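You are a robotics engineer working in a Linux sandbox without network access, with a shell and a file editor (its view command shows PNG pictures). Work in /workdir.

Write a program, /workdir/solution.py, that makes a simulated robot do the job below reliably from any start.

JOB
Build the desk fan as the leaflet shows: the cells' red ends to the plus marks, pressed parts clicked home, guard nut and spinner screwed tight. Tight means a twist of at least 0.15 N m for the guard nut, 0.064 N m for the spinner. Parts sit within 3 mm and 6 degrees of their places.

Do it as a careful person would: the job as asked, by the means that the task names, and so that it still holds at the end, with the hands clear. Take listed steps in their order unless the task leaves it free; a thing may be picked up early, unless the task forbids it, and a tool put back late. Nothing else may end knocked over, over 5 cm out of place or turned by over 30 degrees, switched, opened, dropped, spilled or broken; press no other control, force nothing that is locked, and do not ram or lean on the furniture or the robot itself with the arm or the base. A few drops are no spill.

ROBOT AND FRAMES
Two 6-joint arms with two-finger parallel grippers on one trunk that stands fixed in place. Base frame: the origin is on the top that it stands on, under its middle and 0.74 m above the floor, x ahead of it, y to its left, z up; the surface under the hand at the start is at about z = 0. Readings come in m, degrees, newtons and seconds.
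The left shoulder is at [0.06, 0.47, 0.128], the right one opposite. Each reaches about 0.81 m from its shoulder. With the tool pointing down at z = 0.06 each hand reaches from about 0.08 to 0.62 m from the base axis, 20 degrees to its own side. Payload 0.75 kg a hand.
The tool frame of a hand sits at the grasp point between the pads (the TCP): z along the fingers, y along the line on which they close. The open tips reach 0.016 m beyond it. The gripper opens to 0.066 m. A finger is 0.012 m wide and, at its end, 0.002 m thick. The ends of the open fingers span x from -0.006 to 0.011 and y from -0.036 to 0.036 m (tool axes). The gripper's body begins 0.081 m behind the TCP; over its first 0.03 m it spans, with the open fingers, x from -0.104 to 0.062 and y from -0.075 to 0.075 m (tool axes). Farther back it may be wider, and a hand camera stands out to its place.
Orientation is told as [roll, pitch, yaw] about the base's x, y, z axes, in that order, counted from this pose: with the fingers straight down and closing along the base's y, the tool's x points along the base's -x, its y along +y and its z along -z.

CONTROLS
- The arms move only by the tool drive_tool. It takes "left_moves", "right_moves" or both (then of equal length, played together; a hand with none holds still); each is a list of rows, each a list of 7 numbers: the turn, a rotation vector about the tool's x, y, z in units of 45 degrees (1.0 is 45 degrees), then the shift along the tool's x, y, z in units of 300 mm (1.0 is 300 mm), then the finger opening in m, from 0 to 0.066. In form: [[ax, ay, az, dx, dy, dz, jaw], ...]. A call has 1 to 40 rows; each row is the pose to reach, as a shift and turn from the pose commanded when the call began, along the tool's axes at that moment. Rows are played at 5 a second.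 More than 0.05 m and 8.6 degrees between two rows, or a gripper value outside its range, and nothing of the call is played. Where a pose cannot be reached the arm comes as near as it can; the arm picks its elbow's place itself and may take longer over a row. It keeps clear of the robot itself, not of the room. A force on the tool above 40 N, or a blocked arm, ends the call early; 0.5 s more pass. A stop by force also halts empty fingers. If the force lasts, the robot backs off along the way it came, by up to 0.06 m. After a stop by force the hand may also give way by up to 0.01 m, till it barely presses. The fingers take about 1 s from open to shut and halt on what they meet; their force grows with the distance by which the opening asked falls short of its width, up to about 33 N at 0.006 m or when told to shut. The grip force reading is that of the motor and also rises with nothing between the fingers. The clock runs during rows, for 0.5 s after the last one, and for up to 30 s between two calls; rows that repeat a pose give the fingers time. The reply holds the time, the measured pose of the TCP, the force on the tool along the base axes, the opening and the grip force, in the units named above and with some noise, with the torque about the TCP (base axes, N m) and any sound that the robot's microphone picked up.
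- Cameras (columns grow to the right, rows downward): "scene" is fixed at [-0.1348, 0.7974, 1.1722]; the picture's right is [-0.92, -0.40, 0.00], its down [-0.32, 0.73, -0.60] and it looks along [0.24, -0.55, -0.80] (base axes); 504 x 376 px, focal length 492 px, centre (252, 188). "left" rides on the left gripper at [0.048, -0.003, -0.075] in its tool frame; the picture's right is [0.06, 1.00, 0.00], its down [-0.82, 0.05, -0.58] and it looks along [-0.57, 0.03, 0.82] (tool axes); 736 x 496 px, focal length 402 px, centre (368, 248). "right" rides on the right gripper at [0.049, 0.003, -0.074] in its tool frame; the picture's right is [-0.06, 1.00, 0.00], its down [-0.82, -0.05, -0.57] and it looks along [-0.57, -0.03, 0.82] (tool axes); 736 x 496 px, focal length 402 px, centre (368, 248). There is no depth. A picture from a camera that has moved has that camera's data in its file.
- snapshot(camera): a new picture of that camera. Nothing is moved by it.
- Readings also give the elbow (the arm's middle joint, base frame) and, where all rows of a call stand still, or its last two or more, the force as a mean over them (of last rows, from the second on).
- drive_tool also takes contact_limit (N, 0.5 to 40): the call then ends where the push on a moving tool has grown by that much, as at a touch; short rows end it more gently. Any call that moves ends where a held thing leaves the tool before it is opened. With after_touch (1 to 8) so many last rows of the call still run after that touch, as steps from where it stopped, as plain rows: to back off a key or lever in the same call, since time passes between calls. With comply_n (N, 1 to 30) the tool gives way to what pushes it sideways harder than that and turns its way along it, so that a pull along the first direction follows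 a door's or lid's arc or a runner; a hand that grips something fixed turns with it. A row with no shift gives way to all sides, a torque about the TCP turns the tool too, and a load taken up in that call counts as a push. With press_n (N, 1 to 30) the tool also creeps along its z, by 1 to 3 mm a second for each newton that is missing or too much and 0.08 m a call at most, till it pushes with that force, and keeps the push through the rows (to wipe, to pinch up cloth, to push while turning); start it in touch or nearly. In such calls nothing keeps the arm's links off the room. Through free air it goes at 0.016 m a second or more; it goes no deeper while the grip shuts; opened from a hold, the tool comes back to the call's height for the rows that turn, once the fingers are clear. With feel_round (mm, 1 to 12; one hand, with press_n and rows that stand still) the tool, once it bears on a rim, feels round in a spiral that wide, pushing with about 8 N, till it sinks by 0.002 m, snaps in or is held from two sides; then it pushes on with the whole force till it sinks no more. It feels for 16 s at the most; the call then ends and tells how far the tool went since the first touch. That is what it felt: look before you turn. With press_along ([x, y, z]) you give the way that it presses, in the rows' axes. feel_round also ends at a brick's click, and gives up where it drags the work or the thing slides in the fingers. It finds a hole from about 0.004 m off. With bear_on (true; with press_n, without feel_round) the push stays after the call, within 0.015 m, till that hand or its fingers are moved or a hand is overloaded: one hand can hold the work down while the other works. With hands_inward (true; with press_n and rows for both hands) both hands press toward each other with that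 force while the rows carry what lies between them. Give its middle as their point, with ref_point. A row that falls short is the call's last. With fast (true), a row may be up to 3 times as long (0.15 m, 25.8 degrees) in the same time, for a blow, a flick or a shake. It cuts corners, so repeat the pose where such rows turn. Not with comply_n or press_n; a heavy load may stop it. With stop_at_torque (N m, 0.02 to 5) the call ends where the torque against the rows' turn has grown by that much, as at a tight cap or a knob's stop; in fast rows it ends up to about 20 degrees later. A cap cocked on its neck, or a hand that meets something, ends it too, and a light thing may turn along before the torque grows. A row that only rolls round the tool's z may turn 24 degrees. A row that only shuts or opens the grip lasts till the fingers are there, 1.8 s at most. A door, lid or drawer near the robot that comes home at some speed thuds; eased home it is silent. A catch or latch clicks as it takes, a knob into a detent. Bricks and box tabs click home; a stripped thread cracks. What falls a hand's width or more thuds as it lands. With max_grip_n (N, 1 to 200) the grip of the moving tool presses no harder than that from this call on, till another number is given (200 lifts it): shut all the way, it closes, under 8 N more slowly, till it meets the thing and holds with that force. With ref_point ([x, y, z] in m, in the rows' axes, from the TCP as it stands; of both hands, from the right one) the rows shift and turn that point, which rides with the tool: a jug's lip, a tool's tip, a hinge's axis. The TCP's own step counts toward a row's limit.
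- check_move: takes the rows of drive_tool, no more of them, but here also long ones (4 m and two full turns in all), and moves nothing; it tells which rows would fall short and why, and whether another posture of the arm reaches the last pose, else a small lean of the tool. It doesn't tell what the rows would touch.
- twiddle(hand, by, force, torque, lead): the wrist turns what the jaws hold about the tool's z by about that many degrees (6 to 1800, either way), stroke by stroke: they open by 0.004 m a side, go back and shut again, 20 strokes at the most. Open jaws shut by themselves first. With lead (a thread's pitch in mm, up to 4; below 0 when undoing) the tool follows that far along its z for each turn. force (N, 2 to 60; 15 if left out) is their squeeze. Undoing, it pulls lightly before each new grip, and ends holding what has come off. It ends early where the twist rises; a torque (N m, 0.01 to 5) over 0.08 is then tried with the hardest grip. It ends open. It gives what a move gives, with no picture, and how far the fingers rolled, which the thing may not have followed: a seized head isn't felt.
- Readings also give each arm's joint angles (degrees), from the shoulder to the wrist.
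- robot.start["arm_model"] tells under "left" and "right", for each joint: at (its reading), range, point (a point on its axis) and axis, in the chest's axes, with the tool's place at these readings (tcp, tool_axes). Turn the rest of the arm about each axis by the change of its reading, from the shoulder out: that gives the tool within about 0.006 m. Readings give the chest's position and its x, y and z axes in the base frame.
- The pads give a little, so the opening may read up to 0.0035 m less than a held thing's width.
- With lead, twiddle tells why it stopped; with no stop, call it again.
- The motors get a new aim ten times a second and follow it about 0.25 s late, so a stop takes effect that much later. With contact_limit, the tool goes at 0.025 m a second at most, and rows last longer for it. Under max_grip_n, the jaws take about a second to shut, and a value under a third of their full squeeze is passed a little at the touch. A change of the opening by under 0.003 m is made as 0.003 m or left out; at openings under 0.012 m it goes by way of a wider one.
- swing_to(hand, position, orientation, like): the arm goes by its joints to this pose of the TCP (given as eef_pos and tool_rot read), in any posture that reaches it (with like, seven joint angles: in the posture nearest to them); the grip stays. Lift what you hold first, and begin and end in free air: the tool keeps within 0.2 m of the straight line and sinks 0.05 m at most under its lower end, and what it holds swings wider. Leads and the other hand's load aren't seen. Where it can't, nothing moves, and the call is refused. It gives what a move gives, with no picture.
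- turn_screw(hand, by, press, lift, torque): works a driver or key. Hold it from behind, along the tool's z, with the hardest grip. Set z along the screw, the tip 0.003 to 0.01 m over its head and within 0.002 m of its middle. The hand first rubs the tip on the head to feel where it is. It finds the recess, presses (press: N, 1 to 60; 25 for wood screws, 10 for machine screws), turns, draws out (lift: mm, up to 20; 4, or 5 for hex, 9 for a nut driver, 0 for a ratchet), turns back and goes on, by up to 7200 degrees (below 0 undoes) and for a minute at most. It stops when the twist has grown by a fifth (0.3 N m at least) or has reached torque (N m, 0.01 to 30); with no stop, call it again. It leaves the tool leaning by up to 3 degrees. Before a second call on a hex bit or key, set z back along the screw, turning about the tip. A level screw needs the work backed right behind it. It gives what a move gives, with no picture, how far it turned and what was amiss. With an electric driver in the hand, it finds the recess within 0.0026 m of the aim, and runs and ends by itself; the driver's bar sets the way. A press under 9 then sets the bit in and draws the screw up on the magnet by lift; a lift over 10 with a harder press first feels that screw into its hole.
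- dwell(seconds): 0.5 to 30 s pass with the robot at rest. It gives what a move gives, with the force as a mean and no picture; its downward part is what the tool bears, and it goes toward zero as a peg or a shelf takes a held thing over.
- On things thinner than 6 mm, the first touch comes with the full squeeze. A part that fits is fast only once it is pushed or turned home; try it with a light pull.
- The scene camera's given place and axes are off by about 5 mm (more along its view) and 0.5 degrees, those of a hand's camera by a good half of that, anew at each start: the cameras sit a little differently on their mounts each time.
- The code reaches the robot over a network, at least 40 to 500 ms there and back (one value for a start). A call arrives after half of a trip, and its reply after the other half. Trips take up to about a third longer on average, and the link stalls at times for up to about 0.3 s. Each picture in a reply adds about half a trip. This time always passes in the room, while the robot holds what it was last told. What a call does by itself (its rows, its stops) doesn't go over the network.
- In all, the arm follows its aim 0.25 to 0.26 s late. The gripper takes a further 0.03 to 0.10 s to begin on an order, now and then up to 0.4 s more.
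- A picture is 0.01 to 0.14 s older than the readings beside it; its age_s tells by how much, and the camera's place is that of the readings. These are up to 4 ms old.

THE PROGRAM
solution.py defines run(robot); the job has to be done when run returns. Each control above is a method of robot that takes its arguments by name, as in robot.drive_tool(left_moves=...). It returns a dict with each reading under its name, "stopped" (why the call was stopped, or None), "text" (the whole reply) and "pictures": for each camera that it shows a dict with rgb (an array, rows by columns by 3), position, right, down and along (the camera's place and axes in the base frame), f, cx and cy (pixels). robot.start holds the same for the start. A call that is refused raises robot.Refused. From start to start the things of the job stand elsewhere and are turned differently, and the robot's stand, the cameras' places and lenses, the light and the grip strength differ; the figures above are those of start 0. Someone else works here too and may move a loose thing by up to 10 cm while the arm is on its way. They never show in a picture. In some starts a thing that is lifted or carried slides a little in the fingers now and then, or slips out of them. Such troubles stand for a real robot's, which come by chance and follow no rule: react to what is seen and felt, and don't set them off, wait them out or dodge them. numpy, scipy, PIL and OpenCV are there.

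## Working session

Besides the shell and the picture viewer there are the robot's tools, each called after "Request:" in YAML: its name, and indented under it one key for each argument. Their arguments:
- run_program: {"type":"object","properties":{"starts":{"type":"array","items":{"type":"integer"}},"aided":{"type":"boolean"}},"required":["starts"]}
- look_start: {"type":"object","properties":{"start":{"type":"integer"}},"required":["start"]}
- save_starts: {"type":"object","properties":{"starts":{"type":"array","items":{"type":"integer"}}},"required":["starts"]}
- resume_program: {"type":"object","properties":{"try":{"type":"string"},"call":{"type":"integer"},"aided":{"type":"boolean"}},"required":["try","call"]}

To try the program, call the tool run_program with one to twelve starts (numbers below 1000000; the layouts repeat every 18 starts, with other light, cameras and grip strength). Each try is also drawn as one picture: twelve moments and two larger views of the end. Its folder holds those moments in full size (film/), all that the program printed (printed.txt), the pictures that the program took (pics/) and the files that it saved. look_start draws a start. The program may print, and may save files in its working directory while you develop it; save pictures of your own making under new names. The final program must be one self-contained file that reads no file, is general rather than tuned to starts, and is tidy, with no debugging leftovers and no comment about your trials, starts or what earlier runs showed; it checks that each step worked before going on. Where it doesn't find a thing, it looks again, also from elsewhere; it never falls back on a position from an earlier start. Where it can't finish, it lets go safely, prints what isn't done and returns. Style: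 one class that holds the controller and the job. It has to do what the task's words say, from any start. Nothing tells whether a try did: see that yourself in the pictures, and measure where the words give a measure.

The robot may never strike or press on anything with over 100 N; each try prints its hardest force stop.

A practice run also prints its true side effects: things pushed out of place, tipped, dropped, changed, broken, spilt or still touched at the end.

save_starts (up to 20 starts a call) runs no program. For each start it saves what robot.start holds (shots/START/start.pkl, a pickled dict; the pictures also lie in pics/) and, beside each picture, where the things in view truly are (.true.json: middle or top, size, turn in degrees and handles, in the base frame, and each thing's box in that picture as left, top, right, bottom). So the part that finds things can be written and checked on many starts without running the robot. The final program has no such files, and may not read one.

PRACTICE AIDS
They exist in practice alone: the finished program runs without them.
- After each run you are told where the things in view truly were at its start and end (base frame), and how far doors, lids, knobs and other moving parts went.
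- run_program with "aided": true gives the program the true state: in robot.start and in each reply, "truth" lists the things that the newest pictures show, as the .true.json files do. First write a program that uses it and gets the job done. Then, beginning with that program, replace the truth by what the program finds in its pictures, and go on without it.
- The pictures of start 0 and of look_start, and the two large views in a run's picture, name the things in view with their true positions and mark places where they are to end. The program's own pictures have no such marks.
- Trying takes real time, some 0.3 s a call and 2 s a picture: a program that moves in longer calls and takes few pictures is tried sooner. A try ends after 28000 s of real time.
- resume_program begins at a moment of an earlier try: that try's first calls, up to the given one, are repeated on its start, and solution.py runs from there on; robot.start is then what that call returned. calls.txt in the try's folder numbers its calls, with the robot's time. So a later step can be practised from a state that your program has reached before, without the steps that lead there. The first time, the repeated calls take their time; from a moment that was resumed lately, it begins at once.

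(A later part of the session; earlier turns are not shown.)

```bash
cd /workdir; wc -l src/*.py; ls runs | tail -12
```

```text
   117 src/10_geometry.py
   144 src/20_solids.py
   229 src/30_parts.py
   231 src/40_vision.py
   207 src/45_search.py
   221 src/50_arm.py
   521 src/60_builder.py
   519 src/70_job.py
     2 src/80_run.py
  2191 total
033_start331
033_start336
033_start338
034_start342
034_start348
034_start350
034_start351
034_start353
034_start356
034_start357
034_start358
034_start359
```

```bash
cd /workdir; cat src/60_builder.py
```

```text
# ---------------------------------------------------------------- the robot and the job

STAND = np.array([disc(52, 900)] + [disc(r, top, at[:2]) for at in SHOULDERS.values() for r, top in ((108, 80), (80, 190))])
NEAREST_LEAFLET = (385, -290, 290)
# Poses of the left tool (x, y, z, yaw, lean) that show its half of the mat; the right tool mirrors them.
VANTAGES = np.array([(170, 160, 300, 0, 15), (400, 230, 270, 45, 20), (450, 440, 300, -90, 15),
                     (540, 410, 280, -165, 20), (330, 330, 310, -135, 20), (370, 100, 310, -165, 20)])
DETOURS = np.array([(0, 0, 0, 0, 0), (-30, 30, -30, 20, -5), (-30, -10, -50, -15, 0)])
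# Ways to look at a point: the tool's yaw, its lean and the pitch of the arm's plane.
OUTLOOKS = ((0, 0, 10), (90, 10, 20), (150, 0, 30), (-90, 10, 20))
# Twists by which a part may lie off its seat.
ASKEW = np.array([(0, 0, 0, 0, 0, 0), (0, 0, 7, 0, 0, 0)] + [np.r_[0, 0, 5, 0, 0, 0] + sign * size * np.eye(6)[axis]
                 for axis, size in ((0, 5), (1, 5), (3, 10), (4, 10)) for sign in (1, -1)])
IDEAL_AXIS = np.array([240, 5])
STROKE = (-150, 120)
PINCH_GAP = 46.0
NEAR_BASE = 240.0
# Farther from the shoulder than this the foot is too heavy to lift; with a straighter elbow, friction reads as an overload.
LIFTING_REACH, LOADED_ELBOW = 535.0, 55.0


class Setback(Exception):
    """A step went wrong; another try may put it right."""


def alike(thing, t, mm, degrees):
    """Whether the thing stands at that pose, as far as its looks tell."""
    return (norm(thing.pose[:2, 3] - t[:2, 3]) < mm
            and abs(wrap(yaw_of(thing.pose) - yaw_of(t), thing.kind.period or 1)) < degrees)


def apart(thing, other):
    """The least distance between the outlines of two things, seen from above."""
    return min(distances(a.kind.blocks, upright(a.pose), carry(upright(b.pose, -99), b.kind.rim)).min()
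               for a, b in ((thing, other), (other, thing)))


def tipped(arm):
    """By how many degrees the held part has turned between the pads."""
    return tilt_of(inverse(arm.first_grip) @ arm.grip)


def imagined(name, t):
    return SimpleNamespace(kind=KIT[name], pose=t)


class FanBuilder:
    def __init__(self, robot):
        self.robot, self.reply = robot, robot.start
        self.arms = [self.new_arm(name) for name in SHOULDERS]
        self.parts, self.fan, self.fixtures, self.walls = [], [], [], [wedge(*NEAREST_LEAFLET)]
        self.sightings, self.tried, self.lane = [], [], []
        self.site, self.last_seen, self.clicks, self.sweeps = None, None, 0, 0
        self.steps = [("finding the parts", "survey"), ("placing the foot", "place_foot")]
        self.steps += [(f"fitting the {'second ' * index}{name}", "install", name, index)
                       for name, sort in KIT.items() for index in range(len(sort.seats))]

    # ------------------------------------------------------------ readings and plain moves

    def new_arm(self, name):
        read, view = self.read_tool(name), make_view(self.reply["pictures"][name])
        return SimpleNamespace(name=name, side=np.sign(SHOULDERS[name][1]), aim=read, adrift=True, parked=False,
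                               mount=inverse(read) @ view.pose, balance=white_balance(view, read, WIDEST),
                               offsets=np.zeros(12), doubt=np.diag(OFFSET_SIGMAS ** 2), sag=np.zeros(6),
                               jaw=WIDEST, part=None, grip=None, first_grip=None, width=0.0)

    def call(self, control, **arguments):
        """Uses a control, and keeps count of the joints that are heard to click home or to come apart."""
        reply = getattr(self.robot, control)(**arguments)
        heard = str(reply.get("heard"))
        self.clicks += heard.count("snap") - heard.count("pop")
        if control not in ("snapshot", "check_move"):
            self.reply = reply
        return reply

    def read_tool(self, name):
        rot = Rotation.from_euler("xyz", self.reply[name + "_tool_rot"], degrees=True).as_matrix()
        return pose(rot, 1000 * np.array(self.reply[name + "_eef_pos"])) @ DOWN

    def read_joints(self, arm):
        return solve(arm.name, self.read_tool(arm.name))

    def joints(self, arm):
        return self.read_joints(arm) + arm.offsets[:6]

    def tool(self, arm):
        """Where the tool truly is."""
        return forward(arm.name, self.joints(arm))

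    def gap(self, arm):
        return 1000 * self.reply[arm.name + "_grip_width"]

    def rows(self, arm, aims):
        moves = [twist_of(inverse(arm.aim) @ aim) for aim in aims]
        return {arm.name + "_moves": [np.r_[move[3:] / 45, move[:3] / 300, arm.jaw / 1000].tolist() for move in moves]}

    def play(self, arm, aims, **options):
        """Commands one tool pose a row. False tells that the arm was stopped or fell short."""
        steps, last, longer = [], arm.aim, 3 if options.get("fast") else 1
        for aim in aims:
            move = twist_of(inverse(last) @ aim)
            count = int(np.ceil(max(norm(move[:3]) / 49, norm(move[3:]) / 8.4, 0.5) / longer))
            steps += [last @ from_twist(move * k / count) for k in range(1, count + 1)]
            last = aim
        arm.parked = False
        for first in range(0, len(steps), 40):
            reply = self.call("drive_tool", **self.rows(arm, steps[first:first + 40]), **options)
            arm.aim = steps[:first + 40][-1]
            cut = reply["stopped"] or any("as far as" in key for key in reply)
            if cut:
                self.take_command(arm)
            self.check_grip(arm, cut)
            if cut:
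                return False
        return True

    def take_command(self, arm):
        """Makes the commanded pose known again after a call that changed it by itself."""
        arm.aim, arm.adrift = forward(arm.name, dead_band(arm, self.joints(arm))[0]), True
        angles = Rotation.from_matrix((arm.aim @ DOWN)[:3, :3]).as_euler("xyz", degrees=True)
        try:
            self.call("swing_to", hand=arm.name, position=(arm.aim[:3, 3] / 1000).tolist(), orientation=angles.tolist())
        except self.robot.Refused:
            arm.aim = self.read_tool(arm.name)
        else:
            arm.adrift = False

    def check_grip(self, arm, wait=False):
        """Fingers that have closed further than the part allows have lost it."""
        if arm.part and wait:
            self.play(arm, [arm.aim] * 5)
        if arm.part and self.gap(arm) < min(0.8 * arm.width, arm.width - 1.3):
            part, arm.part = arm.part, None
            part.pose = self.tool(arm) @ arm.grip
            if part.seat is not None and norm((part.pose - self.place_of(part))[:3, 3]) < 40:
                raise Setback(f"the {part.name} slipped out of the fingers at its place")
            self.lose(part, "slipped out of the fingers")

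    def follow(self, arm, path, rest=2, free=True):
        """Takes the joints along a path, leading each by its sag and its play, and rests them there."""
        start = here = self.joints(arm)
        heading, aims = np.zeros(6), []
        middle, play = dead_band(arm, path[-1])
        for q in np.clip(path, *JOINT_ENDS + path[-1] - middle + np.outer((1, -1), play)):
            moving = np.abs(q - here) > STILL
            heading, here = np.where(moving, np.sign(q - here), heading), np.where(moving, q, here)
            middle, play = dead_band(arm, here)
            aims.append(middle + heading * play)
        if rest:
            aims += aims[-1:] * (rest - 1) + [middle + heading * play * (1, 0, 0, 1, 1, 1)]
        done = self.play(arm, [forward(arm.name, aim) for aim in aims])
        if free and not done and norm((self.tool(arm) - forward(arm.name, here))[:3, 3]) > 12:
            raise Setback(f"the {arm.name} arm was held up on its way")
        if free and done and rest and not arm.adrift:
            trust = ramp(np.abs(here - start).max(), -20, 15) * np.array([1, 0.25, 0.25, 1, 1, 1])
            arm.sag = np.clip(arm.sag + trust * (here - self.joints(arm)), -2, 2)
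        return done

    def glide(self, arm, goal, speed=12, rest=2, free=True):
        """Takes the tool straight to a pose."""
        start = self.tool(arm)
        count = 1 + int(norm(goal[:3, 3] - start[:3, 3]) / 15 + norm(turn_of(inverse(start) @ goal)) / 10)
        return self.follow(arm, paced(arm.name, straight(arm.name, start, goal, count), speed), rest, free)

    def rise(self, arm, by):
        tool = self.tool(arm)
        self.glide(arm, self.lifted(arm, tool, tool[2, 3] + by), speed=8 if loaded(arm) else 20)

    def miss(self, arm, goal):
        """How far the finger tips, or the part that they hold, lie from their place at the goal."""
        return ((self.tool(arm) - goal) @ (arm.grip if arm.part else TIPS))[:3, 3]

    def nearby(self, arm, goal):
        """Joints for a pose close by. Since joints start with a jerk, those that can be spared stay as they are."""
        here, exact = self.joints(arm), solve(arm.name, goal)
        return aimed(arm, goal, np.where(np.abs(exact - here) < LAZY, here, exact), [0, 1, 4])

    def creep(self, arm, goal, free=True):
        self.follow(arm, paced(arm.name, [self.joints(arm), self.nearby(arm, goal)], 12), free=free)

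    def trim(self, arm, goal, movers=(0, 4), free=True):
        """Takes up most of a small miss with the joints that move finely: the waist and those of the wrist."""
        here = self.joints(arm)
        self.follow(arm, [here + 0.8 * (aimed(arm, goal, here, list(movers)) - here)], free=free)

    def sink(self, arm, goal, within=0.5, deep=1.0):
        """Comes down on a pose in ever shorter steps."""
        for tries in range(16):
            miss, slackness = self.miss(arm, goal), 1 + max(tries - 6, 0) / 5
            if miss[2] > 4:
                self.glide(arm, raised(goal, 6 if miss[2] > 10 else 2.5))
            elif abs(miss[2]) > deep * slackness:
                self.creep(arm, raised(goal, 0.3 if miss[2] > 0 else 1))
            elif norm(miss[:2]) > within * slackness:
                self.trim(arm, goal)
            else:
                return
        raise Setback(f"the {arm.name} hand does not get to its place")

    def roll(self, arm, by, pace=24, **options):
        """Turns the wrist alone."""
        count = max(1, int(np.ceil(abs(by) / pace)))
        aims = [arm.aim @ rot_z(by * k / count) for k in range(1, count + 1)]
        return self.play(arm, aims + aims[-1:] * 3, fast=abs(by) / count > 8, **options)

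    def set_jaw(self, arm, width):
        arm.jaw = float(np.clip(width, 0, WIDEST))
        self.play(arm, [arm.aim] * 2)

    def push(self, arm, force, over=None):
        """Bears down with so many N, where the tool is or straight over a pose, and with no side load."""
        goal = self.tool(arm)
        if over is not None:
            goal = raised(over, goal[2, 3] - over[2, 3])
        q = self.nearby(arm, goal)
        (middle, play), torques = dead_band(arm, q), levers(arm, q)
        start = solve(arm.name, arm.aim)
        end = middle + play * np.sign(torques) * (np.abs(torques) > 0.05) + np.degrees(torques * force / STIFFNESS)
        return self.play(arm, [forward(arm.name, start + (end - start) * min(k / 3, 1)) for k in range(1, 6)])

    # ------------------------------------------------------------ keeping clear

    def holder(self, part):
        return next((arm for arm in self.arms if arm.part is part), None)

    def standing(self, *without):
        """The parts on the mat or in the fan, but for those named."""
        return [p for p in self.parts if not self.holder(p) and all(p is not other for other in without)]

    def loose(self, *without):
        return self.standing(*without, *self.fan)

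    def clearance(self, tool, gap, things, arm=None):
        """The least distance of a hand, with what that arm holds, from the things and from the room."""
        balls = hand_balls(gap)
        if arm and arm.part:
            points = carry(arm.grip, arm.part.kind.rim)
            balls = np.vstack([balls, np.c_[points, np.zeros(len(points))]])
        points = carry(tool, balls[:, :3])
        rooms = [distances(thing.kind.blocks, thing.pose, points) for thing in things]
        rooms += [(planes[:, :3] @ points.T + planes[:, 3:]).max(0) for planes in self.walls]
        rooms += [distances(STAND, np.eye(4), points)] + [points[:, 2]] * bool(arm)
        return (np.min(rooms, axis=0) - balls[:, 3]).min()

    def lifted(self, arm, tool, level):
        """The pose raised to a level, and drawn toward the shoulder as far as it takes to keep the elbow bent."""
        high = raised(tool, max(level - tool[2, 3], 0))
        inward = unit(np.r_[SHOULDERS[arm.name][:2] - tool[:2, 3], 0])
        carrying = arm.part and arm.part.seat is None
        bend = min(solve(arm.name, tool)[2] - 1, LOADED_ELBOW) if carrying else 0
        for pull in range(0, 200, 5):
            if solve(arm.name, shift(*pull * inward) @ high)[2] > max(bend, JOINT_RANGE[0, 2]):
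                return shift(*pull * inward) @ high
        return tool

    def travel(self, arm, goal, rest=2, alone=True):
        """Goes up, over and down to a pose by the lowest way that is clear, the other arm being out of the way."""
        if alone:
            self.park(self.arms[arm is self.arms[0]])
        if arm.adrift:
            self.take_command(arm)
        start, things, ways = self.tool(arm), self.standing() + self.fixtures, []
        for level in (0, 70, 100, 130, 160, 190, 220, 250, 280):
            ends = [self.lifted(arm, end, level) for end in (start, goal)]
            over = np.linspace(*[solve(arm.name, end) for end in ends], 16)
            room = min(self.clearance(forward(arm.name, q), WIDEST, things, arm) for q in over)
            ways.append((min(room, 22) - level / 100, ends, over))
            if room >= 22:
                break
        _, ends, over = max(ways, key=lambda way: way[0])
        legs = [straight(arm.name, start, ends[0], 6), over, straight(arm.name, ends[1], goal, 6)]
        self.follow(arm, [q for leg in legs if np.ptp(leg, axis=0).max() > 0.01 or leg is over
                          for q in paced(arm.name, leg, 15 if loaded(arm) else 35)], rest)

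    def meets_itself(self, arm, tool, gap):
        """Whether the robot tells that the hand, so far open, would meet its own base on coming down to the pose."""
        if from_base(arm, tool) > NEAR_BASE:
            return False
        self.park(arm)
        if arm.jaw != gap:
            self.set_jaw(arm, gap)
            self.park(arm)
        closer = shift(*6 * unit((SHOULDERS[arm.name] - tool[:3, 3]) * (1, 1, 0))) @ tool
        down = [solve(arm.name, raised(closer, up)) - arm.offsets[:6] for up in range(72, -4, -15)]
        here = self.read_joints(arm)
        over = np.r_[down[0][0], here[1:5], down[0][5]]
        way = [(here + over) / 2, over] + down
        return "body" in self.call("check_move", **self.rows(arm, [forward(arm.name, q) for q in way]))["text"]

    def park(self, arm):
        if not arm.parked:
            self.travel(arm, shift(280, 437 * arm.side, 200) @ DOWN, rest=0, alone=False)
            arm.parked = True

    # ------------------------------------------------------------ looking

    def look(self, arm):
        view = make_view(self.call("snapshot", camera=arm.name)["pictures"][arm.name], arm.balance)
        view.arm, view.joints, view.gap = arm, self.read_joints(arm), self.gap(arm)
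        return self.orient(view)

    def orient(self, view):
        """Gives the view the camera's pose as the present calibration has it."""
        arm = view.arm
        view.tool, view.read = forward(arm.name, view.joints + arm.offsets[:6]), camera_of(arm, view.joints)
        slopes = np.c_[joint_twists(arm.name, view.joints + arm.offsets[:6], view.read), np.eye(6)]
        view.sigmas = np.sqrt(np.diag(slopes @ arm.doubt @ slopes.T) + (1.5 * SIGHT_SIGMAS) ** 2)
        view.pose = view.read.copy()
        view.mask = finger_mask(view, view.tool, view.gap)
        return view

    def look_from(self, arm, tools):
        """A view from the first of these poses that is within reach and clear, as a list of one or none."""
        for tool in tools:
            if slack(arm, tool) > 0 and self.clearance(tool, WIDEST, self.standing(), arm) > 22:
                arm.jaw = arm.jaw if arm.part else WIDEST
                self.travel(arm, tool)
                return [self.look(arm)]
        return []

    def look_round(self, arm, point, distance):
        """Views of a point from one side after the other."""
        plane = rot_z(bearing(point - SHOULDERS[arm.name]))
        for yaw, lean, pitch in OUTLOOKS:
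            tools = [plane @ rot_y(-pitch - more) @ rot_z(arm.side * yaw) @ DOWN @ rot_y(lean) for more in (0, 10, 20, 30, -10)]
            ahead = carry(arm.mount, distance * unit((0, -0.2, 1)))
            yield from self.look_from(arm, [shift(*point - carry(tool, ahead)) @ tool for tool in tools])

    def sweep(self, arm, detour):
        """Views of the arm's half of the mat."""
        views = []
        for vantage in VANTAGES:
            views += self.look_from(arm, [shift(x, arm.side * y, z) @ rot_z(arm.side * yaw) @ DOWN @ rot_y(lean)
                                          for x, y, z, yaw, lean in (vantage + detour, vantage)])
        return views

    def free_arms(self, point):
        """The arms that hold nothing, the one nearer to the point first."""
        return sorted((arm for arm in self.arms if not arm.part), key=lambda arm: norm(point - SHOULDERS[arm.name]))

    def sight(self, view, thing, reach=0):
        """Fits a thing that stands on the mat to the view, within so many pixels of where it is believed to be."""
        item = body(thing.kind.shape, thing.pose)
        others = [body(p.kind.shape, p.pose, free=False, grow=1.5) for p in self.standing(thing)]
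        if reach:
            slide(view, item, others, reach)
        return settle(view, thing.kind, item, others)

    def sight_fingers(self, view):
        """Finds the camera's place in the hand from the fingers in the picture."""
        view.mask, view.pose = None, view.read.copy()
        item = body(fingers_shape(view.gap), view.tool, free=False)
        pixels, _ = best_shift(view, item, [], 36)
        view.pose = view.pose @ shift(*-pixels / 4)
        found = fit([(view, item)], [tie(None, view, view.read, OFFSET_SIGMAS[6:])], reaches=(16, 10, 6, 3))[0]
        if found.share > 0.7:
            self.sightings.append(sighting(found.samples, 0.2 * SIGHT_SIGMAS))
        self.orient(view)

    def note(self, part, finds):
        """Keeps what the fits tell of the part's place, for calibrating."""
        for found in finds:
            if found.sighting and part.pose[2, 3] < 1:
                found.sighting.spot = part.spot
                self.sightings.append(found.sighting)

    def recalibrate(self, views=()):
        calibrate(self.arms, self.sightings)
        for part in self.loose():
            if any(s.spot is part.spot for s in self.sightings):
                part.pose = upright(part.spot.pose)
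        for view in views:
            self.orient(view)

    def missing(self, names=KIT):
        return [name for name in names if sum(p.name == name for p in self.parts) < KIT[name].count]

    def take_stock(self, views, names):
        """Adds the parts of the named kinds that the views agree on, and calibrates on them."""
        reach = 8 + 18 * max((view.sigmas[3:].max() for view in views), default=0)
        finds = []
        for find in (f for view in views for f in hunt(view, names, self.standing())):
            if not any(f.kind is find.kind and alike(f, find.pose, 4, 8) for f in finds):
                find.views = [view for view in views if shown_share(view, find) > 0.5]
                find.checks = [self.sight(view, find, reach) for view in find.views]
                find.support = sum(check.score or -0.15 * (check.count > 60) for check in find.checks)
                finds.append(find)
        for find in sorted(finds, key=lambda f: -f.support):
            sort = find.kind
            if find.support > 0.3 and self.missing([sort.name]) and all(
                    distances(p.kind.blocks, p.pose, [find.pose[:3, 3]])[0] > 0.5 * sort.core for p in self.loose()):
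                cradled = sort.name == "cell" and np.mean(
                    [mat_beside(view, check.pose) for view, check in zip(find.views, find.checks) if check.good]) < 0.4
                part = SimpleNamespace(name=sort.name, kind=sort, pose=upright(find.pose, CRADLE * cradled),
                                       spot=SimpleNamespace(pose=find.pose), seat=None, rise=0.0)
                self.parts.append(part)
                self.note(part, find.checks)
        self.recalibrate(views)

    def lose(self, part, why):
        self.parts = [p for p in self.parts if p is not part]
        self.fan = [p for p in self.fan if p is not part]
        self.last_seen = upright(part.pose)[:3, 3]
        raise Setback(f"the {part.name} {why}")

    def search(self):
        """Looks for the parts that are missing: first round the place where one was lost, then everywhere."""
        arms = self.free_arms(self.last_seen)
        for view in self.look_round(arms[0], self.last_seen, 300):
            self.take_stock([view], self.missing())
            if not self.missing():
                return
        self.sweeps += 1
        for arm in arms:
            self.take_stock(self.sweep(arm, DETOURS[self.sweeps % len(DETOURS)]), self.missing())
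            if not self.missing():
                return
        raise Setback("not found: " + ", ".join(self.missing()))

    def locate(self, arm, part, reach=0):
        """Measures from close by where a part is, and tells whether that is still where it was."""
        view = self.look(arm)
        if part.seat is not None:
            return bool(self.sight_fan(view, part))
        for pixels, looser in ((reach, 0), (80, 0), (80, 3)):
            view.sigmas[2] += looser
            found = self.sight(view, part, pixels)
            if found.good:
                break
        else:
            self.lose(part, "is not where it was")
        stayed = alike(part, found.pose, 12, 8)
        part.pose = found.pose if part.kind.period else shift(*found.pose[:3, 3]) @ rot_z(yaw_of(part.pose))
        part.spot = SimpleNamespace(pose=part.pose)
        return stayed

    def sight_held(self, view, guess, sigmas, reaches):
        """Fits the part in the hand, starting from a guess of how it lies there."""
        view.pose, view.free = view.read.copy(), False
        item = body(view.arm.part.kind.shape, view.tool @ guess)
        found = fit([(view, item)], [tie(None, item, item.pose, sigmas, inverse(guess) @ TIPS)], reaches=reaches)[0]
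        found.grip, view.free = inverse(view.tool) @ item.pose, True
        return found

    def measure_grip(self, view, again=True):
        """Finds how the part lies in the hand. It may have slid between the pads, or turned about them."""
        arm = view.arm
        found = self.sight_held(view, arm.grip, (1.5, 0.3, 1.5, 1, 2, 1.5), (12, 8, 5, 3))
        steady = (0.25, 0.25, 0.12, 0.5, 0.3, 0.5) if again else (1.0, 0.3, 1.5, 0.5, 0.3, 1.5)
        unmoved = self.sight_held(view, arm.grip, steady, (6, 3) if again else (12, 8, 5, 3))
        found = unmoved if unmoved.share > found.share - 0.08 else found
        for spread in (1, 2):
            if found.share < 0.65:
                others = [self.sight_held(view, TIPS @ from_twist(spread * np.array([x, 0, z, 0, turn, 0])) @ inverse(TIPS) @ arm.grip,
                                          (3, 0.5, 3, 5, 8, 5), (16, 10, 6, 3))
                          for x, z, turn in product((-5, 0, 5), (0, 3, 6), (-12, 0, 12))]
                found = max([found] + [f for f in others if f.count > 25 and f.share > max(found.share + 0.1, 0.62)],
                            key=lambda f: f.share)
        if found.share < 0.5:
            raise Setback(f"the {arm.part.name} is not seen in the hand")
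        grip = found.grip @ rot_z(0 if arm.part.kind.period else -yaw_of(inverse(arm.grip) @ found.grip))
        arm.grip = inverse(view.tool) @ keyed(view, arm.part.kind, view.tool @ grip)
        return found

    def fitted(self, name):
        return [p for p in self.fan if p.name == name]

    def place_of(self, part):
        """The part's place in the fan, going by the part that carries it."""
        parent = self.fitted(part.kind.parent)[0]
        return upright(parent.pose @ inverse(parent.seat) @ part.seat, part.seat[2, 3])

    def sight_fan(self, view, doubtful=None):
        """Fits the fan as far as it is built, and moves it to where the hand sees it. False if it is not there.

        A doubtful part is left free to be off its place; the fit of that part is returned."""
        arm, view.pose = view.arm, view.read.copy()
        parts = self.fan + [doubtful] * (doubtful is not None and all(p is not doubtful for p in self.fan))
        bodies = [body(p.kind.built, p.pose) for p in parts]
        ties = [tie(None, view, view.read, view.sigmas), tie(None, bodies[0], upright(parts[0].pose), (1, 1, 0.3, 0.1, 0.1, 1.5))]
        for part, item in zip(parts[1:], bodies[1:]):
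            carrier = [p.name for p in parts].index(part.kind.parent)
            play = (3, 3, 2, 3, 3, 6) if part is doubtful else (0.15,) * 6 if part.kind.clicks else (0.5, 0.5, 0.5, 0.4, 0.4, 0.8)
            ties.append(tie(bodies[carrier], item, inverse(parts[carrier].seat) @ raised(part.seat, part.rise), play))
        held = [body(arm.part.kind.shape, view.tool @ arm.grip, free=False, grow=1.0)] if arm.part else []
        finds = fit([(view, item) for item in bodies], ties, held, (14, 9, 5, 3), most=350)
        sure = [found for found, part in zip(finds, parts) if part is not doubtful]
        if sum(found.count * (found.share - 0.42) for found in sure) < 15:
            return False
        for part, item in zip(parts, bodies):
            part.pose = view.read @ inverse(view.pose) @ item.pose
        return next((found for found, part in zip(finds, parts) if part is doubtful), finds[0])

    def watch_fan(self, view, doubtful=None):
        """Sights the fan before the hand goes to it. If it has moved, it is looked for and the step begins anew."""
        found = self.sight_fan(view, doubtful)
        if not found:
            self.find_fan()
            raise Setback("the fan had moved")
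        return found

    def find_fan(self):
        """Looks for the fan from the side, in case it has slid or turned."""
        foot = self.fan[0]
        middle = carry(foot.pose, (0, 15, 40))
        for arm in self.free_arms(middle):
            for view in self.look_round(arm, middle, 250):
                before, guesses = [p.pose for p in self.fan], []
                for yaw in range(-72, 73, 6):
                    item = body(foot.kind.shape, foot.pose @ on_axis(0) @ rot_z(yaw) @ inverse(on_axis(0)))
                    guesses.append((slide(view, item, [], 170), item.pose))
                for _, guess in sorted(guesses, key=lambda g: -g[0])[:2]:
                    for part in self.fan:
                        part.pose = guess @ raised(part.seat, part.rise)
                    found = self.sight_fan(view)
                    if found and found.share > 0.6 and found.count > 100:
                        return
                for part, t in zip(self.fan, before):
                    part.pose = t
        raise Setback("the fan is not seen")
```

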